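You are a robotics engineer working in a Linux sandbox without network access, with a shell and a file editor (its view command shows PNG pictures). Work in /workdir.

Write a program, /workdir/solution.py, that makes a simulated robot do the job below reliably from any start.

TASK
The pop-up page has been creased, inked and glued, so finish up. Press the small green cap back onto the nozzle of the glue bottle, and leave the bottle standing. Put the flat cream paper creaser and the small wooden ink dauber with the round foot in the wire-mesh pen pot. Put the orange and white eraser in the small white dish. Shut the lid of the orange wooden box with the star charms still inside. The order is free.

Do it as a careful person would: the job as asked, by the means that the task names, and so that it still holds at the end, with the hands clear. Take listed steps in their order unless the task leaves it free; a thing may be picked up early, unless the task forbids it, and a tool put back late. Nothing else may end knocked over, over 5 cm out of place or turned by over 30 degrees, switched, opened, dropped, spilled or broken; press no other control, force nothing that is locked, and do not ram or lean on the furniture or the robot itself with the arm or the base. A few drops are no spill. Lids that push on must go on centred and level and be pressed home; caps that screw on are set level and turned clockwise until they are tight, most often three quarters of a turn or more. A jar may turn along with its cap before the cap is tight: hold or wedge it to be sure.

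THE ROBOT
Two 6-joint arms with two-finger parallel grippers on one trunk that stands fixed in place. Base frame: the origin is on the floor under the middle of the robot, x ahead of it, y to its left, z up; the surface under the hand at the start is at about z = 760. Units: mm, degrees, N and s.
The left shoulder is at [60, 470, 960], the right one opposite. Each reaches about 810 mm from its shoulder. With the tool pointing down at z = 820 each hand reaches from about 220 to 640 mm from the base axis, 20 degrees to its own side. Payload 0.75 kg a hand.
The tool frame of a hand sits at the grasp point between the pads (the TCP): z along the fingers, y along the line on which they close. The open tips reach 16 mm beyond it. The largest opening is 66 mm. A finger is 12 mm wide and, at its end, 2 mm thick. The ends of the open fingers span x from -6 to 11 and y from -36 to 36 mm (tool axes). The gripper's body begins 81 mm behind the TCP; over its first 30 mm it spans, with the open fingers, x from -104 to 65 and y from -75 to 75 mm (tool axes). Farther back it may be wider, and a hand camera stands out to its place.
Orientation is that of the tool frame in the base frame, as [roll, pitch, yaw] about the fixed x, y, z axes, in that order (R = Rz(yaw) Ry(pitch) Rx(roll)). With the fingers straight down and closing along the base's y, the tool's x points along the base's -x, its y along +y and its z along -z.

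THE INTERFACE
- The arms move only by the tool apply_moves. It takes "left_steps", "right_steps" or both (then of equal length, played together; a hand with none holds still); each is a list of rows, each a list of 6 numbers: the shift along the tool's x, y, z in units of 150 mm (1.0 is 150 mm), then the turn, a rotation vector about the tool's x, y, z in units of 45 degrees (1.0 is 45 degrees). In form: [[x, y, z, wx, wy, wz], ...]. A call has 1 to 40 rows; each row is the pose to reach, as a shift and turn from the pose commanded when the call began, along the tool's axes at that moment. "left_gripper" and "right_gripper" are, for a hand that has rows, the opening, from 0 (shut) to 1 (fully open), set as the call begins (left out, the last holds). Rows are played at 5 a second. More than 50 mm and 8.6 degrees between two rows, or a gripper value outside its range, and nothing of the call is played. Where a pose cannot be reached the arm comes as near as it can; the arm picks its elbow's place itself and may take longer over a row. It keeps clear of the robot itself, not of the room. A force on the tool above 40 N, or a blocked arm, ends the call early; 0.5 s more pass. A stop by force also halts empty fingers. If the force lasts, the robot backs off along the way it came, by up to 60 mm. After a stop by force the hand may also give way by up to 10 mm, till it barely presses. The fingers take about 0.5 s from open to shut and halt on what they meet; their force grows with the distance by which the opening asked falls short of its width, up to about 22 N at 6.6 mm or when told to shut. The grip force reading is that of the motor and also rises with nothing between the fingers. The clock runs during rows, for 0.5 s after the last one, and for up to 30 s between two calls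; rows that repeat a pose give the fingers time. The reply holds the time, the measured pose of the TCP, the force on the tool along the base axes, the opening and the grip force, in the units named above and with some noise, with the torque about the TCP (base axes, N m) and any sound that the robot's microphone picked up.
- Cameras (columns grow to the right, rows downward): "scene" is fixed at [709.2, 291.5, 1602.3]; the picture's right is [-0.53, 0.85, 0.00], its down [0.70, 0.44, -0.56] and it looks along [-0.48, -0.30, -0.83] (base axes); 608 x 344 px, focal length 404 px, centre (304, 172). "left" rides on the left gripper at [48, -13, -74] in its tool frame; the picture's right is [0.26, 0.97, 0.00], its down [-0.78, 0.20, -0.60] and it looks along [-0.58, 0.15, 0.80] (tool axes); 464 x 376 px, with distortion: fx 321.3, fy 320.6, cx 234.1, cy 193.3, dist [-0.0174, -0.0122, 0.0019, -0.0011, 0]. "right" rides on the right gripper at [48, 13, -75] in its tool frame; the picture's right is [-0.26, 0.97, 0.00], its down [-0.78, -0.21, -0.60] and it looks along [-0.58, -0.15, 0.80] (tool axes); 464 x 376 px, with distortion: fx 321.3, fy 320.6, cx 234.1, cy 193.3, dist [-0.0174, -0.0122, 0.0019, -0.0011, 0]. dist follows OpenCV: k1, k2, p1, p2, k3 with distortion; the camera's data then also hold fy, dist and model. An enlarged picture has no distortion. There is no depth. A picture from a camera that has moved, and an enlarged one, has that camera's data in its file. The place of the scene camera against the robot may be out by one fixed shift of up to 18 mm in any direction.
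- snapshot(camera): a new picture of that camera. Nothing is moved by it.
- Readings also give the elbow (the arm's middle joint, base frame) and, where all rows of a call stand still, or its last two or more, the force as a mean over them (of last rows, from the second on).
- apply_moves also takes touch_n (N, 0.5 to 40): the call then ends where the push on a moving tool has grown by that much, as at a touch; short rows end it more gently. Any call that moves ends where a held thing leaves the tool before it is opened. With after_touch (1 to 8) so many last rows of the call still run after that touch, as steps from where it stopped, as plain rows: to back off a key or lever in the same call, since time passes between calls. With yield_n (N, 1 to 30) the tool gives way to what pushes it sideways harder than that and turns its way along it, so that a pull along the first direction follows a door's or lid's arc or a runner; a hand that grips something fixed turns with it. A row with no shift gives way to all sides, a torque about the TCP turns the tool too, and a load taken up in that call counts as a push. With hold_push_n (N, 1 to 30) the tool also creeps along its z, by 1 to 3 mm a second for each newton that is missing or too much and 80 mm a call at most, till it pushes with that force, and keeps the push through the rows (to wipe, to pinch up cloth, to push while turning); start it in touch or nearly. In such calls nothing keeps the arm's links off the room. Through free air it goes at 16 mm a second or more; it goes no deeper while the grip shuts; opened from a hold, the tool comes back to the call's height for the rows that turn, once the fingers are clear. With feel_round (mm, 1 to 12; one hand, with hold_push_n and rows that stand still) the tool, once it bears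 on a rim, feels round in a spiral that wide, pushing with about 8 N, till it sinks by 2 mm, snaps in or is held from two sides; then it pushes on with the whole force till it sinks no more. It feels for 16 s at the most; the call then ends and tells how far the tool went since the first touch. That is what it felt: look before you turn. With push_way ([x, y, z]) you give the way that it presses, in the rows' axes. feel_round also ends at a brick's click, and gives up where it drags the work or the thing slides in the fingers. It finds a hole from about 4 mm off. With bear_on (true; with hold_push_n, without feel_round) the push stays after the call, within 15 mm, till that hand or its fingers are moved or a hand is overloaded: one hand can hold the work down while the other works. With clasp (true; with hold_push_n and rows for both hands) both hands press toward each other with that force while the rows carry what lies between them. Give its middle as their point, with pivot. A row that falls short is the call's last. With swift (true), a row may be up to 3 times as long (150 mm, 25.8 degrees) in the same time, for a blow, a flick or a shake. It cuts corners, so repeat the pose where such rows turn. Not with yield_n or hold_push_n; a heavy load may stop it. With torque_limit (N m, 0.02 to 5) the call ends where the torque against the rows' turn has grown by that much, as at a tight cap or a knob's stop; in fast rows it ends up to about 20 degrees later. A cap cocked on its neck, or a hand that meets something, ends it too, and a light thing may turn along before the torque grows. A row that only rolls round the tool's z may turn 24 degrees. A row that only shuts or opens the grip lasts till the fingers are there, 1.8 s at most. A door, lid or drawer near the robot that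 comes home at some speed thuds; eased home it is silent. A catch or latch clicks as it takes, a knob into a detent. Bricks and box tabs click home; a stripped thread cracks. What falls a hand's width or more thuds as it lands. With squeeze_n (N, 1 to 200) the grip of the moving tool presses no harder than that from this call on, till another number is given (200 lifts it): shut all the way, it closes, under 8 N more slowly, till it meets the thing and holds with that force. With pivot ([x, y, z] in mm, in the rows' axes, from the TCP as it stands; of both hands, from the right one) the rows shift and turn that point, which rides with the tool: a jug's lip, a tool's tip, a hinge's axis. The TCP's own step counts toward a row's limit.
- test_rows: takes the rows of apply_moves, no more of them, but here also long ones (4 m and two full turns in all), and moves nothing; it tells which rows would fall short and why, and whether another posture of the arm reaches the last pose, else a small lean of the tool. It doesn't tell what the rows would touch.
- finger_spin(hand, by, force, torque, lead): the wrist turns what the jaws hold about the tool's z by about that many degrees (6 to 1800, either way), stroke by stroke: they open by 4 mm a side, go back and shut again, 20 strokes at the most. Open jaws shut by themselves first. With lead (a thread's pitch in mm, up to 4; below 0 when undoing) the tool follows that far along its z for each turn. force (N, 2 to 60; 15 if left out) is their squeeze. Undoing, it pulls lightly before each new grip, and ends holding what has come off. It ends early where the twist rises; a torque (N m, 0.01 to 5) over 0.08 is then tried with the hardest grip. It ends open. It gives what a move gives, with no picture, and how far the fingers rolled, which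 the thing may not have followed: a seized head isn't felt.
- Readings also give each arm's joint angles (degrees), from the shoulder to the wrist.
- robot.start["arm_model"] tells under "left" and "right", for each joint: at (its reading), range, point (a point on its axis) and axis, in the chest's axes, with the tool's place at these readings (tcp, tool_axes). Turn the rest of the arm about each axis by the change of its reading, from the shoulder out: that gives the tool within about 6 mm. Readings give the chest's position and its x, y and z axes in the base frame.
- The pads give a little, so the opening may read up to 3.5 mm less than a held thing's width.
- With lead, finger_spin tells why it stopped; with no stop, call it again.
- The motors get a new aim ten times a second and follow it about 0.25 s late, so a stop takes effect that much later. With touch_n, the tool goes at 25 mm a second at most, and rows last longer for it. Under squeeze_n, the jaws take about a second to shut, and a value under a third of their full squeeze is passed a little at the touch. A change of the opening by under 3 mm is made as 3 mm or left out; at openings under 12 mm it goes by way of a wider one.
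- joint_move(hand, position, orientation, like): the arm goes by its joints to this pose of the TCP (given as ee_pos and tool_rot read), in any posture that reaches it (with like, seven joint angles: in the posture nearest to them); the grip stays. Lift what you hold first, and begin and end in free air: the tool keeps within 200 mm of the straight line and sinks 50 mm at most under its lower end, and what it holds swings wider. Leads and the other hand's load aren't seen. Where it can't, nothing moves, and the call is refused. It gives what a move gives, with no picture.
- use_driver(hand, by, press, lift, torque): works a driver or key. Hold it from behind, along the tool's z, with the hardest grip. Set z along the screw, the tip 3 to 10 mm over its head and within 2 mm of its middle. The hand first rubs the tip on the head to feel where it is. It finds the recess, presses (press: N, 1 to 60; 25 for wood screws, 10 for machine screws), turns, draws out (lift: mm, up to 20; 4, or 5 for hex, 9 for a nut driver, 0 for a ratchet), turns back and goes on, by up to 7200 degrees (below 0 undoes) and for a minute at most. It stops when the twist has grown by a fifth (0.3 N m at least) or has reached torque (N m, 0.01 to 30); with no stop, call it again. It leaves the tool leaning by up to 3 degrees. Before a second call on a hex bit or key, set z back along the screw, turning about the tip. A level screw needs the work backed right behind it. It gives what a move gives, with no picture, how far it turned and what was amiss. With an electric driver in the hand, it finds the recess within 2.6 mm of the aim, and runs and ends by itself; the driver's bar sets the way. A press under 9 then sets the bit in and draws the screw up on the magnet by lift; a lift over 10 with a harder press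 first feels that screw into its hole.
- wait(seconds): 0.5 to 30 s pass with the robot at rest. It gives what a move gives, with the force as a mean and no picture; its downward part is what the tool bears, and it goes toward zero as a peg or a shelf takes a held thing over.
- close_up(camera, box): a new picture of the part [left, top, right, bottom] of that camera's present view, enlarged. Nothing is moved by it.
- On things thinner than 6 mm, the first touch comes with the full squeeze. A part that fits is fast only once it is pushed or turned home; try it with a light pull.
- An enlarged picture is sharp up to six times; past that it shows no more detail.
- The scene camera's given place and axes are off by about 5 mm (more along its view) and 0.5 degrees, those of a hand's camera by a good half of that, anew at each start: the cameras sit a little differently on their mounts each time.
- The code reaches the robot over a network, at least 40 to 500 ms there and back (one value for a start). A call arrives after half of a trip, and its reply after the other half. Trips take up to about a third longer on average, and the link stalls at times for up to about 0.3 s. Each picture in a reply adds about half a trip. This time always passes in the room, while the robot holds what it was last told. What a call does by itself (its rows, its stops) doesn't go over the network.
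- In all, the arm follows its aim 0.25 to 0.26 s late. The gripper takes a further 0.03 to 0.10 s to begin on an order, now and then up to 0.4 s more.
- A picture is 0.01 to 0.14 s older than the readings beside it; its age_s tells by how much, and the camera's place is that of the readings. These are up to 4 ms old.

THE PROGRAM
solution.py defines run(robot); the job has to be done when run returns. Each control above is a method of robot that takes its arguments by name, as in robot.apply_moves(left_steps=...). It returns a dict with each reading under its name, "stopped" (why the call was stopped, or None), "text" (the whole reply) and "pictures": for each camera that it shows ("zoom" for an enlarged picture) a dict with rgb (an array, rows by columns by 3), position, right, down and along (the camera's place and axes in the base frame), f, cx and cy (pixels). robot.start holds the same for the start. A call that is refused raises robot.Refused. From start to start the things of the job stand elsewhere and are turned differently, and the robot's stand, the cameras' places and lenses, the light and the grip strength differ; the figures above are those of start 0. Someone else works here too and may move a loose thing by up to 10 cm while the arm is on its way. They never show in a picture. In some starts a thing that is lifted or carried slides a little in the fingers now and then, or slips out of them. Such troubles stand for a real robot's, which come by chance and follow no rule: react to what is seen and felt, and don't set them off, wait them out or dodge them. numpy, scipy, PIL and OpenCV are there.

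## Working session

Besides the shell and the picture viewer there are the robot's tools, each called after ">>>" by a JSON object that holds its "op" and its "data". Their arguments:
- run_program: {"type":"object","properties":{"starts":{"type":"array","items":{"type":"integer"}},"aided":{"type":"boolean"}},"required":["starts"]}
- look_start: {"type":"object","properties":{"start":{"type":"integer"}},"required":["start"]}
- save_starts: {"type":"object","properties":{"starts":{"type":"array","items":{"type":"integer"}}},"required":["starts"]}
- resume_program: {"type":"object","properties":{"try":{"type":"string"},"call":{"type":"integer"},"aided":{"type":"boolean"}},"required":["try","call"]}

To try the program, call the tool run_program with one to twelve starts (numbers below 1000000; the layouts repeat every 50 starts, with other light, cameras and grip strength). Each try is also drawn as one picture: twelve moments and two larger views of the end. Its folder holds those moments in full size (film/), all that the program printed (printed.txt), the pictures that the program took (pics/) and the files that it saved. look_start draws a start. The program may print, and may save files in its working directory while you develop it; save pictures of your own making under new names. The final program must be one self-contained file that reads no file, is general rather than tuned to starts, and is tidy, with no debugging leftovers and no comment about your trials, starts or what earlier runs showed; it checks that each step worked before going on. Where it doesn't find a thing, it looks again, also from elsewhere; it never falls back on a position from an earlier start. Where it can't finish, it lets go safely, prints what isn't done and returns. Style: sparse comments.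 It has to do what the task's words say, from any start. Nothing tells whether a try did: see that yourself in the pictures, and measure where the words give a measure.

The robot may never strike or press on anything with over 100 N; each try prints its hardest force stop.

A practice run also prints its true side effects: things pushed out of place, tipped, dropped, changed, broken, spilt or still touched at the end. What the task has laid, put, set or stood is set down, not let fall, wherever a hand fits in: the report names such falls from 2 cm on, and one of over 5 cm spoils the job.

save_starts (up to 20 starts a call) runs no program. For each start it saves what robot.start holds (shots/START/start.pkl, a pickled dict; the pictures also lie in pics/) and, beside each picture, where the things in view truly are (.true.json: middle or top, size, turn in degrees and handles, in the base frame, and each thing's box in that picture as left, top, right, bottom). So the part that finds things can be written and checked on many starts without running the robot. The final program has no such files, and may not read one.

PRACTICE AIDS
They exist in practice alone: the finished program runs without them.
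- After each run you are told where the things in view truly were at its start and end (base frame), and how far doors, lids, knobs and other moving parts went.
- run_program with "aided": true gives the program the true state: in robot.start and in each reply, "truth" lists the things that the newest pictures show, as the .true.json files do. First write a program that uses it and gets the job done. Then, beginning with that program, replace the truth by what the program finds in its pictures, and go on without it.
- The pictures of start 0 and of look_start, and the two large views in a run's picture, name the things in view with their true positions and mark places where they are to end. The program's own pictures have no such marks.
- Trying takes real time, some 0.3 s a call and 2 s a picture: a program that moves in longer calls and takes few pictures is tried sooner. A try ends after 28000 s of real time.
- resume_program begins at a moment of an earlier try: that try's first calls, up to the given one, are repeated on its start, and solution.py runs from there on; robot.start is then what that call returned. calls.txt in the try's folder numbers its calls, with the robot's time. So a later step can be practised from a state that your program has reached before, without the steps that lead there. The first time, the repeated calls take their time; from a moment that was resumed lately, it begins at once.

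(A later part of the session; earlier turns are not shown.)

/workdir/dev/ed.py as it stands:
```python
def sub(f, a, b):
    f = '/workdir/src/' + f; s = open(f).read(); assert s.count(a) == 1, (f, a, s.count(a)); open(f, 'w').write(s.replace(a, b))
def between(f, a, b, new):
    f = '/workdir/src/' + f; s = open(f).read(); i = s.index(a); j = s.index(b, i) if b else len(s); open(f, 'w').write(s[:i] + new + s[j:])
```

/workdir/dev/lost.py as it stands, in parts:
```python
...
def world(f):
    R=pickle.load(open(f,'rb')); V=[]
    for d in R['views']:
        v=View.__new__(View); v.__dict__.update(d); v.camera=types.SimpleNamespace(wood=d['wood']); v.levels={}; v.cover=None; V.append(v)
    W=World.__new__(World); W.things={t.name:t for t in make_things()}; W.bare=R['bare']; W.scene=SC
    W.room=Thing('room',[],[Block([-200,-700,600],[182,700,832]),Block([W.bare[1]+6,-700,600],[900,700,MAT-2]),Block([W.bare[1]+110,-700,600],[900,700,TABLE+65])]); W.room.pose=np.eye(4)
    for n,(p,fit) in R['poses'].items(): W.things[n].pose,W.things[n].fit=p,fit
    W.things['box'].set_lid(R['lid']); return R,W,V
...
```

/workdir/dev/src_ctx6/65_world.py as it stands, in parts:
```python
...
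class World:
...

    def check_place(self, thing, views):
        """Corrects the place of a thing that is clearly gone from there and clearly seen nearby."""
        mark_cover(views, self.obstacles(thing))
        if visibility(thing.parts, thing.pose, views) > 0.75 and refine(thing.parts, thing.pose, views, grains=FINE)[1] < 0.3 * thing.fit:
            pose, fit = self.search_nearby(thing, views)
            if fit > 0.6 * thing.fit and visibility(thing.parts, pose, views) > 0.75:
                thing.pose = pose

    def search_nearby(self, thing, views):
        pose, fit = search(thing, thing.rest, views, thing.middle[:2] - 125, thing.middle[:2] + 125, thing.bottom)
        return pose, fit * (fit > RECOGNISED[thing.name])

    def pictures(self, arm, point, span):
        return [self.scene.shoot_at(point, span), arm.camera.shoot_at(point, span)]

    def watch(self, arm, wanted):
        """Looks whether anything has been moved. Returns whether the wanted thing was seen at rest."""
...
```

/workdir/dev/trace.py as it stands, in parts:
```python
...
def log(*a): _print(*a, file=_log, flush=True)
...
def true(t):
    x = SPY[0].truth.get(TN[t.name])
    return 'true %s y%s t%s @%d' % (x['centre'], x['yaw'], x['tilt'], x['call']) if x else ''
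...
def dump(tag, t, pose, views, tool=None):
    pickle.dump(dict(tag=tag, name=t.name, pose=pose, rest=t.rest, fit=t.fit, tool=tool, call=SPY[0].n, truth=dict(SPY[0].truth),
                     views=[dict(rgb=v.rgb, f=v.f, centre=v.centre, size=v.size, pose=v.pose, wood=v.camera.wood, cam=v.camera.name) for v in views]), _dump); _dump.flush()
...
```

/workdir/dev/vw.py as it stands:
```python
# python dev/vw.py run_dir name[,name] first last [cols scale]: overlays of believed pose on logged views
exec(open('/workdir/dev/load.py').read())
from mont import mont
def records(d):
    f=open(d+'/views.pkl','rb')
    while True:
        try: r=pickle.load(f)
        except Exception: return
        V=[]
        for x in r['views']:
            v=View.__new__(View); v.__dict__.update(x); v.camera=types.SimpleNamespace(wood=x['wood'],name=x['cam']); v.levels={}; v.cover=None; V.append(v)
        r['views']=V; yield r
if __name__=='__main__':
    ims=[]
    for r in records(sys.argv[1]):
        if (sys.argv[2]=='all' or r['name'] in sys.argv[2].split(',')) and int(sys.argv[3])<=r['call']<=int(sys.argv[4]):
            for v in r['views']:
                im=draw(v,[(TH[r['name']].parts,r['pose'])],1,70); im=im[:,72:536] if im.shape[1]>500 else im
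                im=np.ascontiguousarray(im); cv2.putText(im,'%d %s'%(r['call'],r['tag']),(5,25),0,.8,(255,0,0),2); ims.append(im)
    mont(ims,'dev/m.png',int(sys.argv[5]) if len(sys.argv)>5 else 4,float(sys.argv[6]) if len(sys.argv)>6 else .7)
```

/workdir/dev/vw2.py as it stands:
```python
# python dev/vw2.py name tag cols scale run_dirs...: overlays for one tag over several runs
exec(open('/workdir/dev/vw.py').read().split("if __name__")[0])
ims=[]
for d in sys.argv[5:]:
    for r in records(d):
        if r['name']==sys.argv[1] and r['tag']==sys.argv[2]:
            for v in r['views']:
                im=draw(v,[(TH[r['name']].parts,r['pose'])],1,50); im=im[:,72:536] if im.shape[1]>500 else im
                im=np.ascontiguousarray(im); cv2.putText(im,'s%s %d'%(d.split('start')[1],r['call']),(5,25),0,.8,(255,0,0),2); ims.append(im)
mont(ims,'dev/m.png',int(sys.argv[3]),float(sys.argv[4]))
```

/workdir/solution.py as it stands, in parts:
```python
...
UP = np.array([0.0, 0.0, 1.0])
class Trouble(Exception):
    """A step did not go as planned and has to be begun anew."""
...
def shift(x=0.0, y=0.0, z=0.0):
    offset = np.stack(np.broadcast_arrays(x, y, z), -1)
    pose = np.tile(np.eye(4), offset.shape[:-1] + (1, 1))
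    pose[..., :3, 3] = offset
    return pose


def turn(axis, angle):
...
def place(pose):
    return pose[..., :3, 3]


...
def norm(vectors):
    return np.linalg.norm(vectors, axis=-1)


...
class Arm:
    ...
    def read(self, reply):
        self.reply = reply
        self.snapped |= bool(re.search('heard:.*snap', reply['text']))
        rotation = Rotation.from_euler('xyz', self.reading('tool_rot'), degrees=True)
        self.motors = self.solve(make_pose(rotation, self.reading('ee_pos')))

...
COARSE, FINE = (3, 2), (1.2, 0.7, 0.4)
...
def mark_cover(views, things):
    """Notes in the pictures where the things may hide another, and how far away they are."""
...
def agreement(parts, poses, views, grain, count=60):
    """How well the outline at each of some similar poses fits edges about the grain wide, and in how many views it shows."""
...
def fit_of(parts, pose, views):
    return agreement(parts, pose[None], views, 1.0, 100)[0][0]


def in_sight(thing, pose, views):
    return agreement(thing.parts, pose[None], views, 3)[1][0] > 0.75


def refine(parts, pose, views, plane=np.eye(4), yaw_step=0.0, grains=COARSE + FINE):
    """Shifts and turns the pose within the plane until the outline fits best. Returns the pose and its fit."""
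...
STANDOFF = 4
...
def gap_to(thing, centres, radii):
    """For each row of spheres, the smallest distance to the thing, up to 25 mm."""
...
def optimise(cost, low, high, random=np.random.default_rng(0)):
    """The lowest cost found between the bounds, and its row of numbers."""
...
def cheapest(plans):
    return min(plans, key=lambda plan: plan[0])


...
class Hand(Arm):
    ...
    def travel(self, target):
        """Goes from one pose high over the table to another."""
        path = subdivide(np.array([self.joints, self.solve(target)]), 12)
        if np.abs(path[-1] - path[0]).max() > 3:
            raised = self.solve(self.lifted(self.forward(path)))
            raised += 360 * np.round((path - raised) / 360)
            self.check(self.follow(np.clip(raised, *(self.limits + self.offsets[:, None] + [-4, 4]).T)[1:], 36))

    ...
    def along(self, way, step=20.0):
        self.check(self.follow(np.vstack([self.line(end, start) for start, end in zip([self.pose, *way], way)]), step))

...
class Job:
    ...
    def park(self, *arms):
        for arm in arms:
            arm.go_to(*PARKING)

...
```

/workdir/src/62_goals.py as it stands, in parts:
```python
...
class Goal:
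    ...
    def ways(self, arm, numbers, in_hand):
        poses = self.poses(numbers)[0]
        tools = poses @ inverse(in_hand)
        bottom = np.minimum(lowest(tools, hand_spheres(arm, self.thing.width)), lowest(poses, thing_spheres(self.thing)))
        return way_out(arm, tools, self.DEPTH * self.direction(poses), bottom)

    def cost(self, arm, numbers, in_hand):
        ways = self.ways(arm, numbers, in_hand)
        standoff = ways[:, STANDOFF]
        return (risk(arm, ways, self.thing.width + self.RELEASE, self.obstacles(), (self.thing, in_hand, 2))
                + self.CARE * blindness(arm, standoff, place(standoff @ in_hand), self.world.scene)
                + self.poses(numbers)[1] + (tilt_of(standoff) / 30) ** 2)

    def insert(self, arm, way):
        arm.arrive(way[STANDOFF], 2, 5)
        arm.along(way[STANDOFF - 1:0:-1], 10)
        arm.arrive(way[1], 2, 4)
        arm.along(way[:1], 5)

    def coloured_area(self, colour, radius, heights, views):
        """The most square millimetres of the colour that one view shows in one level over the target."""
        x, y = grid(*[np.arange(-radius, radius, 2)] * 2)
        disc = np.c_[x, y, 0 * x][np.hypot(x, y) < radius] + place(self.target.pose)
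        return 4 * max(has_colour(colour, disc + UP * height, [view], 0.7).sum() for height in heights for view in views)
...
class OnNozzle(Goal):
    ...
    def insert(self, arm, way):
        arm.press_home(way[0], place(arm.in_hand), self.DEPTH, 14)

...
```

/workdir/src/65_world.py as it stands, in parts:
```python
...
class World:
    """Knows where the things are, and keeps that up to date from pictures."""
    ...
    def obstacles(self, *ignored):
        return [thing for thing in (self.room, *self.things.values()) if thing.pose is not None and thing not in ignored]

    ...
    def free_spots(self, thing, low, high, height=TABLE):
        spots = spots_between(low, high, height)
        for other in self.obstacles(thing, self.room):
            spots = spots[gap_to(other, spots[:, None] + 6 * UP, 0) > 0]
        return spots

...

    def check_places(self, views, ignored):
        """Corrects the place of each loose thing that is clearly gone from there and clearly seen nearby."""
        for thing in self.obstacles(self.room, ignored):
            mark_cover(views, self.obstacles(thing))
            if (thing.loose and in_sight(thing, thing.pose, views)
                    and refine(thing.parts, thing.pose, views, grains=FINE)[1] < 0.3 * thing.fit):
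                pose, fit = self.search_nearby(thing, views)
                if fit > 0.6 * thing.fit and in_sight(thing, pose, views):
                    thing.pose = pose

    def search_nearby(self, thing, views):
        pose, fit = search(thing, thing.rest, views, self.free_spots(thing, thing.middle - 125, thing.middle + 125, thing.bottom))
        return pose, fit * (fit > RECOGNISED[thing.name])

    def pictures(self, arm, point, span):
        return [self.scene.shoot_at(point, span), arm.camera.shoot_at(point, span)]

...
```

```bash
cd /workdir; export OMP_NUM_THREADS=1 OPENBLAS_NUM_THREADS=1; python - <<'EOF'
exec(open('dev/ed.py').read())
between('65_world.py',"    def check_places(self, views, ignored):","    def search_nearby",'''    def check_place(self, thing, views):
        """Corrects the place of a thing that is clearly gone from there and clearly seen nearby. Returns how far it went."""
        mark_cover(views, self.obstacles(thing))
        before = thing.pose
        if in_sight(thing, before, views) and refine(thing.parts, before, views, grains=FINE)[1] < 0.3 * thing.fit:
            pose, fit = self.search_nearby(thing, views)
            if fit > 0.6 * thing.fit and in_sight(thing, pose, views):
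                thing.pose = pose
        return norm(place(thing.pose) - place(before))

    def check_places(self, views, ignored):
        for thing in self.obstacles(self.room, ignored):
            if thing.loose:
                self.check_place(thing, views)

''')
sub('62_goals.py',"""        arm.along(way[:1], 5)

    def coloured""","""        arm.along(way[:1], 5)
        target = self.target
        if target and self.world.check_place(target, self.world.pictures(arm, target.middle, target.size + 250)) > 10:
            raise Trouble(f'the {target.name} has been moved')

    def coloured""")
EOF
cat > dev/ghost.py <<'EOF'


# dev only: first aims at a place beside the container
import copy
_put = Job.put; FOOLED = set()
def put(self, arm, goal):
    t, W = goal.target, self.world
    if t is None or isinstance(goal, OnNozzle) or goal in FOOLED: return _put(self, arm, goal)
    FOOLED.add(goal); real = t.pose; W.things['ghost'] = copy.copy(t); plans = []
    for a in range(0, 360, 45):
        t.pose = shift(*(turn('z', a)[:2, 0] * (95 if t.name == 'dish' else 80))) @ real
        if W.bare[0] + 30 < t.pose[0, 3] < W.bare[1] - 25:
            plans.append((*optimise(lambda u: goal.cost(arm, u, arm.in_hand), goal.LOW, goal.HIGH), t.pose))
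    del W.things['ghost']; t.pose = real
    if not plans or cheapest(plans)[0] > 40: log('PRINT no ghost place'); return _put(self, arm, goal)
    c, u, t.pose = cheapest(plans); way = goal.ways(arm, u[None], arm.in_hand)[0]
    self.park(*(o for o in self.arms if o is not arm)); arm.travel(way[-1]); arm.way = way; arm.along(way[:STANDOFF - 1:-1])
    goal.insert(arm, way)
    t.pose = real; raise Trouble('UNDETECTED ' + t.name)
Job.put = put
_c1 = World.check_place
def c1(self, t, views):
    p = t.pose; r = _c1(self, t, views)
    if views is LAST[-1:] or (LAST and views[0] is LAST[0]):
        log('   lastlook', t.name, '%.0f' % r, 'sight %.2f' % agreement(t.parts, p[None], views, 3)[1][0], 'fit %.2f>%.2f/%.2f' % (refine(t.parts, p, views, grains=FINE)[1], fit_of(t.parts, t.pose, views), t.fit), true(t)); dump('last', t, p, views)
    return r
World.check_place = c1
EOF
dev/build.sh dev/trace.py dev/ghost.py; python -c "import ast;ast.parse(open('solution.py').read())"
```

```text
(no output)
```

>>> {"op": "run_program", "data": {"starts": [113,75,76,78,79,50], "aided": true}}

```text
start 113: the program ran to its end; ended at 500 s after 308 calls; force stops 0; side effects: none; picture: runs/028_start113/film.png
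truly, at the start (base frame, mm): eraser middle [313.0, -75.0, 766.0], turned 164.0 degrees; trinket dish middle [273.0, 97.0, 773.0], turned -173.0 degrees; glue bottle middle [451.0, -87.0, 845.0], turned -15.0 degrees; ink dauber middle [468.0, 276.0, 795.0], turned 92.0 degrees; pen pot middle [437.0, 90.0, 809.0], turned -44.0 degrees; trinket box lid middle [480.0, -230.0, 821.0], turned to 110.0 degrees (shut 0.0, open 110.0); bone folder middle [320.0, 312.0, 763.0], turned -109.0 degrees; star charm middle [422.0, -202.0, 765.0], turned -81.0 degrees; glue cap middle [450.0, -30.0, 771.0], turned -90.0 degrees; wooden trinket box middle [430.0, -230.0, 774.0], turned -90.0 degrees; star charm middle [439.0, -231.0, 765.0], turned -61.0 degrees; star charm middle [423.0, -260.0, 765.0], turned -41.0 degrees; kelp sticker middle [543.0, -154.0, 774.0], its own corners [[529.0, -125.0, 774.0], [529.0, -182.0, 774.0], [557.0, -182.0, 774.0], [557.0, -125.0, 774.0]], 100% lying open; kelp chipboard shape middle [550.0, -11.0, 775.0], turned -90.0 degrees; starfish sticker middle [571.0, -92.0, 774.0], its own corners [[551.0, -66.0, 774.0], [551.0, -118.0, 774.0], [601.0, -118.0, 774.0], [601.0, -66.0, 774.0]], 100% lying open; sailing boat chipboard shape middle [548.0, 33.0, 775.0], turned -90.0 degrees
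truly, at the end (base frame, mm): eraser middle [273.0, 97.0, 771.0], turned 66.0 degrees; trinket dish middle [273.0, 97.0, 773.0], turned -173.0 degrees; glue bottle middle [451.0, -87.0, 845.0], turned -14.0 degrees; ink dauber middle [447.0, 101.0, 799.0], turned 79.0 degrees; pen pot middle [438.0, 90.0, 809.0], turned -44.0 degrees; trinket box lid middle [430.0, -230.0, 791.0], turned to -0.0 degrees (shut 0.0, open 110.0); bone folder middle [445.0, 86.0, 828.0], turned 26.0 degrees; wooden trinket box middle [430.0, -230.0, 774.0], turned -90.0 degrees
truly, parts that move: trinket box lid turns from 0 (shut) to 110 (open) degrees: 110 at the start, -0 to 110 on the way, -0 at the end; journal cover turns from 0 (shut) to 190 (open) degrees: -0 at the start, -0 to -0 on the way, -0 at the end; first journal insert turns from 0 (shut) to 180 (open) degrees: -0 at the start, -0 to -0 on the way, -0 at the end; second journal insert turns from 0 (shut) to 175 (open) degrees: -0 at the start, -0 to -0 on the way, -0 at the end; third journal insert turns from 0 (shut) to 160 (open) degrees: -0 at the start, -0 to -0 on the way, -0 at the end; stapler arm turns from 0 (shut) to 7 (open) degrees: -0 at the start, -0 to -0 on the way, -0 at the end
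Setback: UNDETECTED dish.
Setback: the pot has been moved.
Setback: UNDETECTED pot.
All done.

start 75: the program ran to its end; ended at 576 s after 332 calls; force stops 0; side effects: none; picture: runs/028_start75/film.png
truly, at the start (base frame, mm): eraser middle [309.0, -230.0, 766.0], turned 104.0 degrees; trinket dish middle [267.0, -74.0, 773.0], turned 0.0 degrees; glue bottle middle [476.0, -112.0, 845.0], turned -171.0 degrees; ink dauber middle [468.0, 247.0, 795.0], turned 142.0 degrees; pen pot middle [434.0, 142.0, 809.0], turned 51.0 degrees; trinket box lid middle [480.0, -230.0, 821.0], turned to 110.0 degrees (shut 0.0, open 110.0); bone folder middle [292.0, 280.0, 763.0], turned -147.0 degrees; wooden trinket box middle [430.0, -230.0, 774.0], turned -90.0 degrees; star charm middle [422.0, -202.0, 765.0], turned -81.0 degrees; star charm middle [423.0, -260.0, 765.0], turned -41.0 degrees; star charm middle [439.0, -231.0, 765.0], turned -61.0 degrees; kelp sticker middle [543.0, -154.0, 774.0], its own corners [[529.0, -125.0, 774.0], [529.0, -182.0, 774.0], [557.0, -182.0, 774.0], [557.0, -125.0, 774.0]], 100% lying open; glue cap middle [450.0, -30.0, 771.0], turned -90.0 degrees; fair winds sticker middle [576.0, -154.0, 774.0], its own corners [[564.0, -125.0, 774.0], [564.0, -182.0, 774.0], [588.0, -182.0, 774.0], [588.0, -125.0, 774.0]], 100% lying open; starfish sticker middle [571.0, -92.0, 774.0], its own corners [[551.0, -66.0, 774.0], [551.0, -118.0, 774.0], [601.0, -118.0, 774.0], [601.0, -66.0, 774.0]], 100% lying open; herring sticker middle [620.0, -155.0, 774.0], its own corners [[596.0, -127.0, 774.0], [596.0, -183.0, 774.0], [644.0, -183.0, 774.0], [644.0, -127.0, 774.0]], 100% lying open
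truly, at the end (base frame, mm): eraser middle [267.0, -74.0, 771.0], turned 37.0 degrees; trinket dish middle [267.0, -74.0, 773.0], turned 0.0 degrees; glue bottle middle [476.0, -112.0, 845.0], turned -171.0 degrees; ink dauber middle [431.0, 157.0, 799.0], turned 74.0 degrees; pen pot middle [432.0, 143.0, 809.0], turned 51.0 degrees; trinket box lid middle [430.0, -230.0, 791.0], turned to -0.0 degrees (shut 0.0, open 110.0); bone folder middle [438.0, 143.0, 828.0], turned 44.0 degrees; wooden trinket box middle [430.0, -230.0, 774.0], turned -90.0 degrees
truly, parts that move: trinket box lid turns from 0 (shut) to 110 (open) degrees: 110 at the start, -0 to 110 on the way, -0 at the end; journal cover turns from 0 (shut) to 190 (open) degrees: -0 at the start, -0 to -0 on the way, -0 at the end; first journal insert turns from 0 (shut) to 180 (open) degrees: -0 at the start, -0 to -0 on the way, -0 at the end; second journal insert turns from 0 (shut) to 175 (open) degrees: -0 at the start, -0 to -0 on the way, -0 at the end; third journal insert turns from 0 (shut) to 160 (open) degrees: -0 at the start, -0 to -0 on the way, -0 at the end; stapler arm turns from 0 (shut) to 7 (open) degrees: -0 at the start, -0 to -0 on the way, -0 at the end
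Setback: UNDETECTED dish.
Setback: UNDETECTED pot.
Setback: the pot has been moved.
All done.

start 76: the program ran to its end; ended at 520 s after 295 calls; force stops 0; side effects: none; picture: runs/028_start76/film.png
truly, at the start (base frame, mm): eraser middle [303.0, -241.0, 766.0], turned 10.0 degrees; trinket dish middle [313.0, 68.0, 773.0], turned 10.0 degrees; glue bottle middle [453.0, -111.0, 845.0], turned -128.0 degrees; ink dauber middle [441.0, 146.0, 795.0], turned 10.0 degrees; pen pot middle [439.0, 66.0, 809.0], turned 88.0 degrees; trinket box lid middle [480.0, -230.0, 821.0], turned to 110.0 degrees (shut 0.0, open 110.0); bone folder middle [374.0, 261.0, 763.0], turned 122.0 degrees; glue cap middle [450.0, -30.0, 771.0], turned -90.0 degrees; wooden trinket box middle [430.0, -230.0, 774.0], turned -90.0 degrees; star charm middle [423.0, -260.0, 765.0], turned -41.0 degrees; star charm middle [422.0, -202.0, 765.0], turned -81.0 degrees; star charm middle [439.0, -231.0, 765.0], turned -61.0 degrees; sailing boat chipboard shape middle [548.0, 33.0, 775.0], turned -90.0 degrees; kelp chipboard shape middle [550.0, -11.0, 775.0], turned -90.0 degrees; seahorse chipboard shape middle [560.0, 99.0, 775.0], turned -90.0 degrees; lighthouse chipboard shape middle [562.0, 70.0, 775.0], turned -90.0 degrees
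truly, at the end (base frame, mm): eraser middle [314.0, 68.0, 771.0], turned 65.0 degrees; trinket dish middle [314.0, 69.0, 773.0], turned 10.0 degrees; glue bottle middle [453.0, -111.0, 845.0], turned -128.0 degrees; ink dauber middle [432.0, 64.0, 799.0], turned -69.0 degrees; pen pot middle [441.0, 65.0, 809.0], turned 88.0 degrees; trinket box lid middle [429.0, -230.0, 791.0], turned to -0.0 degrees (shut 0.0, open 110.0); bone folder middle [452.0, 56.0, 828.0], turned -95.0 degrees; wooden trinket box middle [429.0, -230.0, 774.0], turned -90.0 degrees
truly, parts that move: trinket box lid turns from 0 (shut) to 110 (open) degrees: 110 at the start, -0 to 110 on the way, -0 at the end; journal cover turns from 0 (shut) to 190 (open) degrees: -0 at the start, -0 to -0 on the way, -0 at the end; first journal insert turns from 0 (shut) to 180 (open) degrees: -0 at the start, -0 to -0 on the way, -0 at the end; second journal insert turns from 0 (shut) to 175 (open) degrees: -0 at the start, -0 to -0 on the way, -0 at the end; third journal insert turns from 0 (shut) to 160 (open) degrees: -0 at the start, -0 to -0 on the way, -0 at the end; stapler arm turns from 0 (shut) to 7 (open) degrees: -0 at the start, -0 to -0 on the way, -0 at the end
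Setback: the dish has been moved.
Setback: UNDETECTED pot.
Setback: UNDETECTED pot.
All done.

start 78: the program ran to its end; ended at 564 s after 307 calls; force stops 0; side effects: none; picture: runs/028_start78/film.png
truly, at the start (base frame, mm): eraser middle [254.0, -181.0, 766.0], turned 3.0 degrees; trinket dish middle [279.0, 8.0, 773.0], turned 178.0 degrees; glue bottle middle [331.0, -106.0, 845.0], turned -92.0 degrees; ink dauber middle [394.0, 242.0, 795.0], turned -102.0 degrees; pen pot middle [442.0, 87.0, 809.0], turned -72.0 degrees; trinket box lid middle [480.0, -230.0, 821.0], turned to 110.0 degrees (shut 0.0, open 110.0); bone folder middle [322.0, 301.0, 763.0], turned -75.0 degrees; glue cap middle [450.0, -30.0, 771.0], turned -90.0 degrees; seahorse chipboard shape middle [560.0, 99.0, 775.0], turned -90.0 degrees; sailing boat chipboard shape middle [548.0, 33.0, 775.0], turned -90.0 degrees; lighthouse chipboard shape middle [562.0, 70.0, 775.0], turned -90.0 degrees; kelp chipboard shape middle [550.0, -11.0, 775.0], turned -90.0 degrees; star charm middle [422.0, -202.0, 765.0], turned -81.0 degrees; wooden trinket box middle [430.0, -230.0, 774.0], turned -90.0 degrees; star charm middle [439.0, -231.0, 765.0], turned -61.0 degrees; star charm middle [423.0, -260.0, 765.0], turned -41.0 degrees
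truly, at the end (base frame, mm): eraser middle [279.0, 8.0, 771.0], turned 9.0 degrees; trinket dish middle [279.0, 8.0, 773.0], turned 178.0 degrees; glue bottle middle [331.0, -106.0, 845.0], turned -91.0 degrees; ink dauber middle [434.0, 88.0, 799.0], turned 50.0 degrees; pen pot middle [442.0, 88.0, 809.0], turned -71.0 degrees; trinket box lid middle [430.0, -230.0, 791.0], turned to -0.0 degrees (shut 0.0, open 110.0); bone folder middle [453.0, 77.0, 828.0], turned -101.0 degrees; glue cap middle [331.0, -106.0, 922.0], turned -134.0 degrees; wooden trinket box middle [430.0, -230.0, 774.0], turned -90.0 degrees
truly, parts that move: trinket box lid turns from 0 (shut) to 110 (open) degrees: 110 at the start, -0 to 110 on the way, -0 at the end; journal cover turns from 0 (shut) to 190 (open) degrees: -0 at the start, -0 to -0 on the way, -0 at the end; first journal insert turns from 0 (shut) to 180 (open) degrees: -0 at the start, -0 to -0 on the way, -0 at the end; second journal insert turns from 0 (shut) to 175 (open) degrees: -0 at the start, -0 to -0 on the way, -0 at the end; third journal insert turns from 0 (shut) to 160 (open) degrees: -0 at the start, -0 to -0 on the way, -0 at the end; stapler arm turns from 0 (shut) to 7 (open) degrees: -0 at the start, -0 to -0 on the way, -0 at the end
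Setback: the dish has been moved.
Setback: the pot has been moved.
Setback: UNDETECTED pot.
All done.

start 79: the program ran to its end; ended at 582 s after 289 calls; force stops 0; side effects: none; picture: runs/028_start79/film.png
truly, at the start (base frame, mm): eraser middle [315.0, -89.0, 766.0], turned 118.0 degrees; trinket dish middle [292.0, 78.0, 773.0], turned 88.0 degrees; glue bottle middle [412.0, -88.0, 845.0], turned -152.0 degrees; ink dauber middle [444.0, 316.0, 795.0], turned 103.0 degrees; pen pot middle [430.0, 121.0, 809.0], turned 6.0 degrees; trinket box lid middle [480.0, -180.0, 821.0], turned to 110.0 degrees (shut 0.0, open 110.0); bone folder middle [346.0, 256.0, 763.0], turned -141.0 degrees; star charm middle [422.0, -152.0, 765.0], turned -81.0 degrees; wooden trinket box middle [430.0, -180.0, 774.0], turned -90.0 degrees; star charm middle [423.0, -210.0, 765.0], turned -41.0 degrees; star charm middle [439.0, -181.0, 765.0], turned -61.0 degrees; glue cap middle [450.0, 20.0, 771.0], turned -90.0 degrees; sailing boat chipboard shape middle [548.0, 83.0, 775.0], turned -90.0 degrees; kelp sticker middle [543.0, -104.0, 774.0], its own corners [[529.0, -75.0, 774.0], [529.0, -132.0, 774.0], [557.0, -132.0, 774.0], [557.0, -75.0, 774.0]], 100% lying open; seahorse chipboard shape middle [560.0, 149.0, 775.0], turned -90.0 degrees; kelp chipboard shape middle [550.0, 40.0, 775.0], turned -90.0 degrees
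truly, at the end (base frame, mm): eraser middle [293.0, 77.0, 771.0], turned -112.0 degrees; trinket dish middle [292.0, 78.0, 773.0], turned 88.0 degrees; glue bottle middle [412.0, -88.0, 845.0], turned -152.0 degrees; ink dauber middle [438.0, 139.0, 801.0], turned -72.0 degrees; pen pot middle [429.0, 122.0, 809.0], turned 5.0 degrees; trinket box lid middle [429.0, -180.0, 791.0], turned to -0.0 degrees (shut 0.0, open 110.0); bone folder middle [436.0, 128.0, 826.0], turned 44.0 degrees
truly, parts that move: trinket box lid turns from 0 (shut) to 110 (open) degrees: 110 at the start, -0 to 110 on the way, -0 at the end; journal cover turns from 0 (shut) to 190 (open) degrees: -0 at the start, -0 to -0 on the way, -0 at the end; first journal insert turns from 0 (shut) to 180 (open) degrees: -0 at the start, -0 to -0 on the way, -0 at the end; second journal insert turns from 0 (shut) to 175 (open) degrees: -0 at the start, -0 to -0 on the way, -0 at the end; stapler arm turns from 0 (shut) to 7 (open) degrees: -0 at the start, -0 to -0 on the way, -0 at the end; third journal insert turns from 0 (shut) to 160 (open) degrees: -0 at the start, -0 to -0 on the way, -0 at the end
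Setback: the dish has been moved.
Setback: the pot has been moved.
Setback: UNDETECTED pot.
All done.

start 50: the program ran to its end; ended at 539 s after 290 calls; force stops 0; side effects: none; picture: runs/028_start50/film.png
truly, at the start (base frame, mm): eraser middle [265.0, -47.0, 766.0], turned 70.0 degrees; trinket dish middle [322.0, 101.0, 773.0], turned -77.0 degrees; glue bottle middle [470.0, -72.0, 845.0], turned -3.0 degrees; ink dauber middle [463.0, 288.0, 795.0], turned -168.0 degrees; pen pot middle [448.0, 100.0, 809.0], turned -99.0 degrees; trinket box lid middle [480.0, -180.0, 821.0], turned to 110.0 degrees (shut 0.0, open 110.0); bone folder middle [303.0, 305.0, 763.0], turned 150.0 degrees; star charm middle [422.0, -152.0, 765.0], turned -81.0 degrees; wooden trinket box middle [430.0, -180.0, 774.0], turned -90.0 degrees; star charm middle [439.0, -181.0, 765.0], turned -61.0 degrees; star charm middle [423.0, -210.0, 765.0], turned -41.0 degrees; glue cap middle [450.0, 20.0, 771.0], turned -90.0 degrees; kelp sticker middle [543.0, -104.0, 774.0], its own corners [[529.0, -75.0, 774.0], [529.0, -132.0, 774.0], [557.0, -132.0, 774.0], [557.0, -75.0, 774.0]], 100% lying open; fair winds sticker middle [576.0, -104.0, 774.0], its own corners [[564.0, -75.0, 774.0], [564.0, -132.0, 774.0], [588.0, -132.0, 774.0], [588.0, -75.0, 774.0]], 100% lying open; starfish sticker middle [571.0, -42.0, 774.0], its own corners [[551.0, -16.0, 774.0], [551.0, -68.0, 774.0], [601.0, -68.0, 774.0], [601.0, -16.0, 774.0]], 100% lying open; sailing boat chipboard shape middle [548.0, 83.0, 775.0], turned -90.0 degrees
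truly, at the end (base frame, mm): eraser middle [322.0, 101.0, 771.0], turned 17.0 degrees; trinket dish middle [322.0, 101.0, 773.0], turned -77.0 degrees; glue bottle middle [470.0, -72.0, 845.0], turned -3.0 degrees; ink dauber middle [439.0, 82.0, 800.0], turned 38.0 degrees; pen pot middle [447.0, 103.0, 809.0], turned -99.0 degrees; trinket box lid middle [429.0, -180.0, 791.0], turned to -0.0 degrees (shut 0.0, open 110.0); bone folder middle [439.0, 98.0, 827.0], turned -119.0 degrees
truly, parts that move: trinket box lid turns from 0 (shut) to 110 (open) degrees: 110 at the start, -0 to 110 on the way, -0 at the end; journal cover turns from 0 (shut) to 190 (open) degrees: -0 at the start, -0 to -0 on the way, -0 at the end; first journal insert turns from 0 (shut) to 180 (open) degrees: -0 at the start, -0 to -0 on the way, -0 at the end; second journal insert turns from 0 (shut) to 175 (open) degrees: -0 at the start, -0 to -0 on the way, -0 at the end; stapler arm turns from 0 (shut) to 7 (open) degrees: -0 at the start, -0 to -0 on the way, -0 at the end; third journal insert turns from 0 (shut) to 160 (open) degrees: -0 at the start, -0 to -0 on the way, -0 at the end
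Setback: UNDETECTED dish.
Setback: the pot has been moved.
Setback: UNDETECTED pot.
All done.
```

```bash
cd /workdir; export OMP_NUM_THREADS=1 OPENBLAS_NUM_THREADS=1; for d in runs/028*; do echo $d; grep "lastlook\|PRINT Set" $d/trace.txt | cut -c1-58 | tr '\n' '|' | sed 's/|   lastlook/\n/g'; echo; done; python dev/vw2.py pot last 6 .42 runs/028_start113 runs/028_start76 runs/028_start79
```

```text
runs/028_start113
   lastlook dish 0 sight 1.34 fit 0.01>0.00/0.72 true [273|PRINT Setback: UNDETECTED dish.
 dish 0 sight 1.47 fit 0.43>0.43/0.72 true [273
 pot 80 sight 1.57 fit 0.02>0.40/0.57 true [437|PRINT Setback: the pot has been moved.
 pot 0 sight 1.65 fit 0.39>0.36/0.57 true [437.
 pot 0 sight 1.10 fit 0.03>-0.00/0.57 true [437|PRINT Setback: UNDETECTED pot.
 pot 0 sight 1.23 fit 0.43>0.42/0.57 true [437.|
runs/028_start50
   lastlook dish 0 sight 1.55 fit 0.01>0.00/0.68 true [322|PRINT Setback: UNDETECTED dish.
 dish 0 sight 1.42 fit 0.42>0.40/0.68 true [322
 pot 80 sight 1.50 fit 0.05>0.41/0.53 true [448|PRINT Setback: the pot has been moved.
 pot 0 sight 1.49 fit 0.39>0.29/0.53 true [447.
 pot 0 sight 1.44 fit 0.04>-0.02/0.53 true [447|PRINT Setback: UNDETECTED pot.
 pot 0 sight 1.33 fit 0.39>0.36/0.53 true [447.|
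runs/028_start75
   lastlook dish 0 sight 1.56 fit 0.01>0.00/0.68 true [267|PRINT Setback: UNDETECTED dish.
 dish 0 sight 1.51 fit 0.40>0.40/0.68 true [267
 pot 0 sight 1.27 fit 0.01>-0.04/0.58 true [434|PRINT Setback: UNDETECTED pot.
 pot 0 sight 1.30 fit 0.33>0.33/0.58 true [434.
 pot 80 sight 1.23 fit 0.05>0.52/0.58 true [432|PRINT Setback: the pot has been moved.
 pot 0 sight 1.23 fit 0.39>0.38/0.58 true [432.|
runs/028_start76
   lastlook dish 95 sight 1.40 fit 0.01>0.60/0.73 true [31|PRINT Setback: the dish has been moved.
 dish 0 sight 1.62 fit 0.38>0.21/0.73 true [314
 pot 0 sight 1.34 fit 0.02>-0.02/0.56 true [439|PRINT Setback: UNDETECTED pot.
 pot 0 sight 1.32 fit 0.41>0.31/0.56 true [439.
 pot 0 sight 0.96 fit 0.08>0.04/0.56 true [440.|PRINT Setback: UNDETECTED pot.
 pot 0 sight 0.96 fit 0.42>0.42/0.56 true [440.|
runs/028_start78
   lastlook dish 96 sight 1.31 fit 0.03>0.43/0.66 true [27|PRINT Setback: the dish has been moved.
 dish 0 sight 1.49 fit 0.51>0.51/0.66 true [279
 pot 80 sight 1.54 fit 0.05>0.46/0.55 true [442|PRINT Setback: the pot has been moved.
 pot 0 sight 1.43 fit 0.36>0.32/0.55 true [442.
 pot 0 sight 1.47 fit 0.02>-0.01/0.55 true [442|PRINT Setback: UNDETECTED pot.
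 pot 0 sight 1.27 fit 0.37>0.36/0.55 true [442.|
runs/028_start79
   lastlook dish 95 sight 1.43 fit 0.01>0.63/0.70 true [29|PRINT Setback: the dish has been moved.
 dish 0 sight 1.66 fit 0.39>0.19/0.70 true [292
 pot 80 sight 1.34 fit 0.02>0.40/0.56 true [430|PRINT Setback: the pot has been moved.
 pot 0 sight 1.46 fit 0.38>0.31/0.56 true [430.
 pot 0 sight 1.25 fit 0.05>0.03/0.56 true [429.|PRINT Setback: UNDETECTED pot.
 pot 0 sight 1.17 fit 0.38>0.38/0.56 true [429.|
```

View /workdir/dev/m.png

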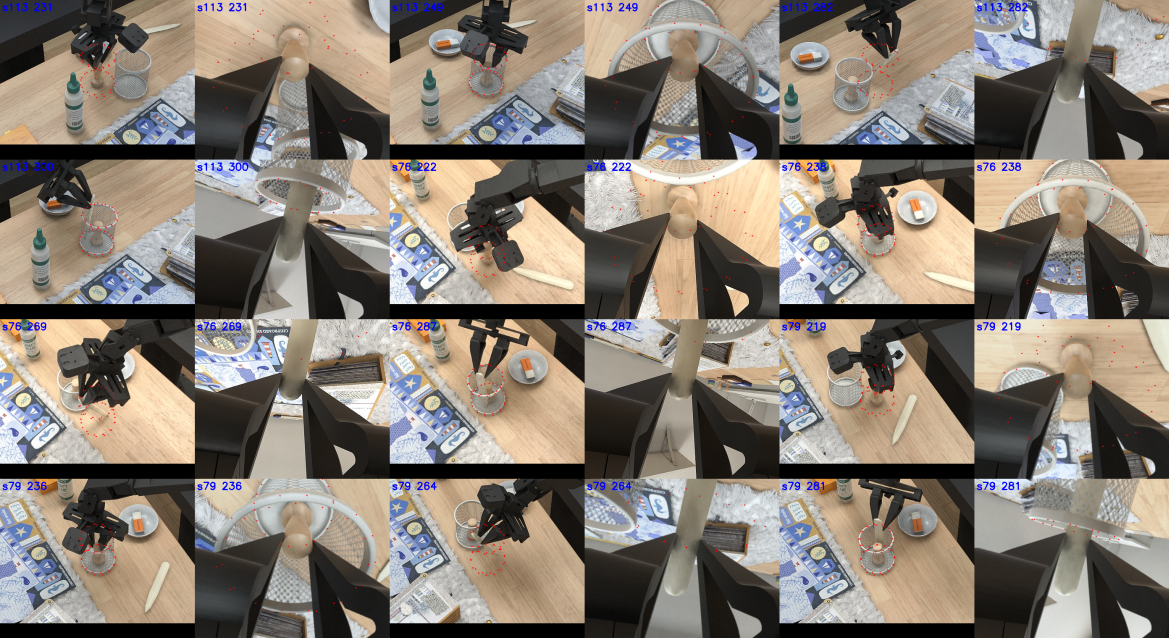

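```bash
cd /workdir; export OMP_NUM_THREADS=1 OPENBLAS_NUM_THREADS=1; python - <<'EOF'
exec(open('dev/ed.py').read())
between('65_world.py',"    def check_place(self, thing, views):","    def search_nearby",'''    def is_gone(self, thing, views):
        """Whether the pictures show the thing's place without it."""
        mark_cover(views, self.obstacles(thing))
        return in_sight(thing, thing.pose, views) and refine(thing.parts, thing.pose, views, grains=FINE)[1] < 0.27 * thing.fit

    def check_places(self, views, ignored):
        """Corrects the place of each loose thing that is gone from there and clearly seen nearby."""
        for thing in self.obstacles(self.room, ignored):
            if thing.loose and self.is_gone(thing, views):
                pose, fit = self.search_nearby(thing, views)
                if fit > 0.6 * thing.fit and in_sight(thing, pose, views):
                    thing.pose = pose

''')
between('62_goals.py',"""        arm.along(way[:1], 5)
        target = self.target""","    def coloured","""        target = self.target
        if target and self.world.is_gone(target, self.world.pictures(arm, target.middle, target.size + 250)):
            raise Trouble(f'the {target.name} has been moved')
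        arm.along(way[:1], 5)

""")
sub('65_world.py',"""            spots = spots[gap_to(other, spots[:, None] + 6 * UP, 0) > 0]
""","""            if other.loose:
                spots = spots[gap_to(other, spots[:, None] + 6 * UP, 0) > 0]
""")
s=open('dev/ghost.py').read(); i=s.index('_c1 = World.check_place')
open('dev/ghost.py','w').write(s[:i])
open('dev/trace.py','a').write('''
_gone = World.is_gone
def gone(self, t, views):
    r = _gone(self, t, views)
    if LAST and views[0] is LAST[0]: log('   lastlook', t.name, r, 'sight %.2f' % agreement(t.parts, t.pose[None], views, 3)[1][0], 'ratio %.2f' % (refine(t.parts, t.pose, views, grains=FINE)[1] / t.fit)); dump('last', t, t.pose, views)
    return r
World.is_gone = gone
''')
EOF
dev/build.sh; python -m pyflakes solution.py 2>&1 | head; wc solution.py; awk 'length>130' solution.py | wc -l; sed -n '1,/^class Camera/p' src/30_camera.py; cat src/40_calibration.py; sed -n '/^def match_leaning/,/^def match_load/p' src/55_seeing.py
```

```text
python3.13: No module named pyflakes
 1712  9392 81811 solution.py
12
# ---------------------------------------------------------------- pictures

def camera_pose(picture):
    axes = np.transpose([picture['right'], picture['down'], picture['along']])
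    return make_pose(Rotation.from_matrix(axes), picture['position'])


def blur(image, sigma):
    return cv2.GaussianBlur(image, (0, 0), sigma)


def masked_blur(image, mask, sigma):
    return blur(image * mask, sigma) / (blur(mask, sigma) + 1e-6)


class View:
    """A picture without distortion, and the pose of its camera."""

    def __init__(self, picture, camera):
        self.camera, self.rgb = camera, np.asarray(picture['rgb'])
        self.f, self.centre = picture['f'], np.array([picture['cx'], picture['cy']])
        self.size = np.array(self.rgb.shape[1::-1])
        self.pose = self.given_pose = camera_pose(picture)
        self.levels, self.cover = {}, None

    def project(self, points):
        local = (points - place(self.pose)) @ self.pose[:3, :3]
        return self.centre + self.f * local[..., :2] / np.maximum(local[..., 2:], 1e-3)

    def depth(self, points):
        return (points - place(self.pose)) @ self.pose[:3, 2]

    def contains(self, pixels, margin=0):
        return np.all((pixels >= margin) & (pixels <= self.size - 1 - margin), -1)

    def rays(self, pixels):
        """Directions in the camera's own axes."""
        return unit(np.c_[pixels - self.centre, np.full(len(pixels), self.f)])


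class Camera:
# ---------------------------------------------------------------- calibration

MAP_CORNER, MAP_SHAPE = np.array([200, -620]), (420, 1240)
FINGER_CORNER = np.array([8.65, 0.0, 15.0])


def from_above(view, height=TABLE):
    """The picture laid on a level plane, a millimetre to a pixel, and where that is sharp enough."""
    x, y = np.meshgrid(*(start + np.arange(n, dtype=np.float32) for start, n in zip(MAP_CORNER, MAP_SHAPE)), indexing='ij')
    points = np.dstack([x, y, np.full_like(x, height)])
    pixels, coarseness = view.project(points).astype(np.float32), norm(points - place(view.pose)) / view.f
    valid = view.contains(pixels) & (coarseness < 2)
    image = view.rgb.astype(np.float32)
    if valid.any() and np.median(coarseness[valid]) < 1:
        image = blur(image, 0.5 / np.median(coarseness[valid]))
    return cv2.remap(image, pixels[..., 0], pixels[..., 1], cv2.INTER_LINEAR), valid


def tint(image):
    """Log red over green, log green over blue, log brightness."""
    red, green, blue = np.moveaxis(np.log(image + np.float32(4)), -1, 0)
    return np.stack([red - green, green - blue, (red + green + blue) / 3], -1)


def bare_wood(image, valid):
    colour = tint(blur(image, 1.2))
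    wood = valid & np.all((colour > [0.03, 0.03, 4.1]) & (colour < [0.45, 0.55, 6]), -1)
    if wood.any():
        wood &= np.all(np.abs(colour - np.median(colour[wood], 0)) < [0.08, 0.1, 0.3], -1)
    return cv2.erode(wood.astype(np.float32), np.ones((5, 5)))


def wood_tint(views):
    images = [from_above(view) for view in views]
    return np.median(tint(np.vstack([image[bare_wood(image, valid) > 0] for image, valid in images])), 0)


def wood_grain(view):
    """The bare wood's grain from above, without its long streaks, and where there is bare wood."""
    image, valid = from_above(view)
    wood = bare_wood(image, valid)
    grain = masked_blur(np.log(image.mean(2) + 10), wood, 0.9)
    grain -= masked_blur(grain, wood, 4)
    grain -= 0.7 * cv2.blur(grain * wood, (25, 1)) / (cv2.blur(wood, (25, 1)) + 1e-6)
    grain /= np.sqrt(masked_blur(grain ** 2, wood, 8) + 4e-6)
    return np.clip(grain, -2.5, 2.5) * wood, wood


def peak_offset(values):
    return 0.5 * (values[2] - values[0]) / (2 * values[1] - values[0] - values[2] + 1e-9)


def match_grain(view, reference, radius):
    """Pairs of table points: where the view puts a patch of wood, and where the reference has it."""
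    grain, wood = wood_grain(view)
    tall, wide, pairs = 32, 48, []
    for i, j in itertools.product(range(0, MAP_SHAPE[0] - tall, tall // 2), range(0, MAP_SHAPE[1] - wide, wide // 2)):
        if wood[i:i + tall, j:j + wide].mean() < 0.7:
            continue
        patch, top, left = grain[i:i + tall, j:j + wide], max(i - radius, 0), max(j - radius, 0)
        window = reference[top:i + tall + radius, left:j + wide + radius]
        fit = cv2.matchTemplate(window, patch, cv2.TM_CCORR) / (patch ** 2).sum()
        k, m = np.unravel_index(fit.argmax(), fit.shape)
        if 0 < k < fit.shape[0] - 1 and 0 < m < fit.shape[1] - 1 and fit[k, m] > 0.25:
            pairs.append([[i, j], [top + k + peak_offset(fit[k - 1:k + 2, m]), left + m + peak_offset(fit[k, m - 1:m + 2])]])
    pairs = np.reshape(pairs, (-1, 2, 2)) + MAP_CORNER + [tall / 2 - 0.5, wide / 2 - 0.5]
    if len(pairs) < 10:
        return None
    agree = cv2.findHomography(pairs[:, 0], pairs[:, 1], cv2.RANSAC, 2.0, maxIters=5000)[1].ravel() > 0
    return np.dstack([pairs, np.full((len(pairs), 2), TABLE)])[agree] if agree.sum() >= 10 else None


def finger_corners(width):
    return FINGER_CORNER + [[0, -width / 2, 0], [0, width / 2, 0]]


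def find_finger_corners(view, width):
    """Pixels of the fingertips' corners that are nearest to each other and to the camera."""
    bright = blur(view.rgb.astype(np.float32).mean(2), 1.0)
    dark = cv2.morphologyEx((bright < 0.45 * np.percentile(bright, 70)).astype(np.uint8), cv2.MORPH_OPEN, np.ones((3, 3)))
    _, parts = cv2.connectedComponents(dark)
    tool, found = view.pose @ inverse(view.camera.mount), []
    for corner in finger_corners(width):
        outward = np.array([0.78, -0.6 * np.sign(corner[1]), 0.6])
        tip, beyond, body = view.project(carry(tool, np.array([corner, corner + outward, corner - 14 * outward])))
        pixels = np.argwhere(dark)[:, ::-1]
        nearest = pixels[norm(pixels - body).argmin()]
        pixels = np.argwhere(parts == parts[nearest[1], nearest[0]])[:, ::-1]
        pixels = pixels[norm(pixels - tip) < 0.14 * view.f]
        found.append(pixels[np.argsort(pixels @ (beyond - tip))[-4:]].mean(0))
    return np.array(found)


def on_plane(pose, rays, height=TABLE):
    directions = rays @ pose[:3, :3].T
    return place(pose) + directions * (height - pose[2, 3]) / directions[:, 2:]


class Calibration:
    """Finds the arms' errors and the cameras' true places from the wood grain that all cameras see."""

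    SCENE_SPREAD = np.repeat([11.0, 0.5], 3)
    ARM_SPREAD = np.array([2.0, 0.3, 0.3, 4.0, 3.0, 3.0, 3.0, 3.0, 4.0, 0.3, 0.3, 0.3])
    PICTURE_SPREAD = np.repeat([0.3, 0.06], 3)

    def __init__(self, arms, scene_views, fingertips):
        self.arms, self.scene_views, self.fingertips = arms, scene_views, fingertips
        self.scene = scene_views[0].camera
        self.errors, self.links = np.zeros(6 + 12 * len(arms)), []

    def solve(self, hand_views):
        for radius in (75, 20, 6, 3):
            self.reference, self.reference_pose = np.zeros(MAP_SHAPE, np.float32), self.scene_views[0].pose
            for view in self.scene_views:
                grain, wood = wood_grain(view)
                self.reference = np.where(wood > 0, grain, self.reference)
            self.links = [link for link in (self._link(view, radius) for view in hand_views) if link]
            if any(sum(view.camera.arm is arm for view, *_ in self.links) < 3 for arm in self.arms):
                return False
            self._adjust(*((1.0, [60, 20, 7, 2, 2]) if radius > 10 else (0.35, [4, 2, 2])))
            for view in self.scene_views + hand_views:
                view.pose = view.camera.true_pose(view)
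        return True

    def include(self, view):
        """Learns from one more picture of a hand's camera, if it shows enough wood."""
        link = self._link(view, 6)
        if link:
            self.links.append(link)
            self._adjust(0.35, [4, 2, 2])
            view.pose = view.camera.true_pose(view)

    def _link(self, view, radius):
        pairs = match_grain(view, self.reference, radius)
        if pairs is not None:
            pairs = pairs[::len(pairs) // 60 + 1]
            return view, carry(inverse(view.pose), pairs[:, 0]), carry(inverse(self.reference_pose), pairs[:, 1])

    def _apply(self, errors):
        self.scene.error = nudge(errors[:6])
        for arm, own in zip(self.arms, errors[6:].reshape(-1, 12)):
            arm.offsets, arm.camera.error = own[:6], nudge(own[6:])

    def _adjust(self, noise, outlier_limits):
        """Gauss-Newton steps on the shared errors and on a wobble of the tool in each picture."""
        views, own_rays, scene_rays = zip(*self.links)
        owner = np.repeat(np.arange(len(views)), [len(rays) for rays in own_rays])
        own_rays, scene_rays, shared = np.vstack(own_rays), np.vstack(scene_rays), len(self.errors)
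        motors, sides = np.array([view.motors for view in views]), np.array([self.arms.index(view.camera.arm) for view in views])

        def misfit(errors):
            self._apply(errors[:shared])
            wobbles = nudge(errors[shared:].reshape(-1, 6))
            cameras = np.array([arm.forward(motors + arm.offsets) @ wobbles @ arm.camera.mount for arm in self.arms])
            points = on_plane(self.scene.true_pose(self.scene_views[0]), scene_rays)
            points = carry(inverse(cameras[sides, np.arange(len(views))])[owner], points[:, None])[:, 0]
            parts = [(points * own_rays[:, 2:] / points[:, 2:] - own_rays)[:, :2].ravel() / noise]
            for view, width, pixels in self.fingertips:
                corners = carry(inverse(view.camera.mount), finger_corners(width))
                parts.append((view.centre + view.f * corners[:, :2] / corners[:, 2:] - pixels).ravel() / 1.5)
            return np.concatenate(parts)

        # The wobbles are mostly due to the arms' flaws, so they are alike in like postures.
        basis = np.vstack([np.kron(np.eye(len(self.arms))[side], self.arms[side].flaw_basis(q + self.arms[side].offsets))
                           for side, q in zip(sides, motors)])
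        wobble_prior = inverse(basis @ basis.T + np.diag(np.tile(self.PICTURE_SPREAD ** 2, len(views))))
        prior = block_diag(np.diag(np.r_[self.SCENE_SPREAD, np.tile(self.ARM_SPREAD, len(self.arms))] ** -2), wobble_prior)
        errors, rows = np.r_[self.errors, basis @ np.concatenate([arm.flaws for arm in self.arms])], np.repeat(owner, 2)
        for limit in outlier_limits:
            now = misfit(errors)
            slopes = np.zeros((len(now), len(errors)))
            for k in range(shared):
                slopes[:, k] = (misfit(errors + 0.01 * np.eye(len(errors))[k]) - now) / 0.01
            for k in range(6):
                all_at_once = np.r_[np.zeros(shared), np.tile(np.eye(6)[k], len(views))]
                slopes[np.arange(len(rows)), shared + 6 * rows + k] = (misfit(errors + 0.01 * all_at_once) - now)[:len(rows)] / 0.01
            weights = 1 / (1 + (now / limit) ** 2)
            errors -= np.linalg.solve((slopes.T * weights) @ slopes + prior, slopes.T @ (weights * now) + prior @ errors)
        self.errors = errors[:shared]
        self._apply(self.errors)
        for arm, flaws in zip(self.arms, np.split(basis.T @ wobble_prior @ errors[shared:], len(self.arms))):
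            arm.flaws = flaws


def match_leaning(thing, pose, views):
    """The best match near the pose for a long thing that lies with one end on something."""
    poses = set_on(pose @ turn('y', [-15, -11, -8, -6, -4, 4, 6, 8, 11, 15]), thing_spheres(thing), TABLE)
    return best(refine(thing.parts, pose, views, yaw_step=thing.yaw_step(pose), grains=2 * COARSE + FINE) for pose in poses)


def match_load(thing, tool, in_hand, views):
```

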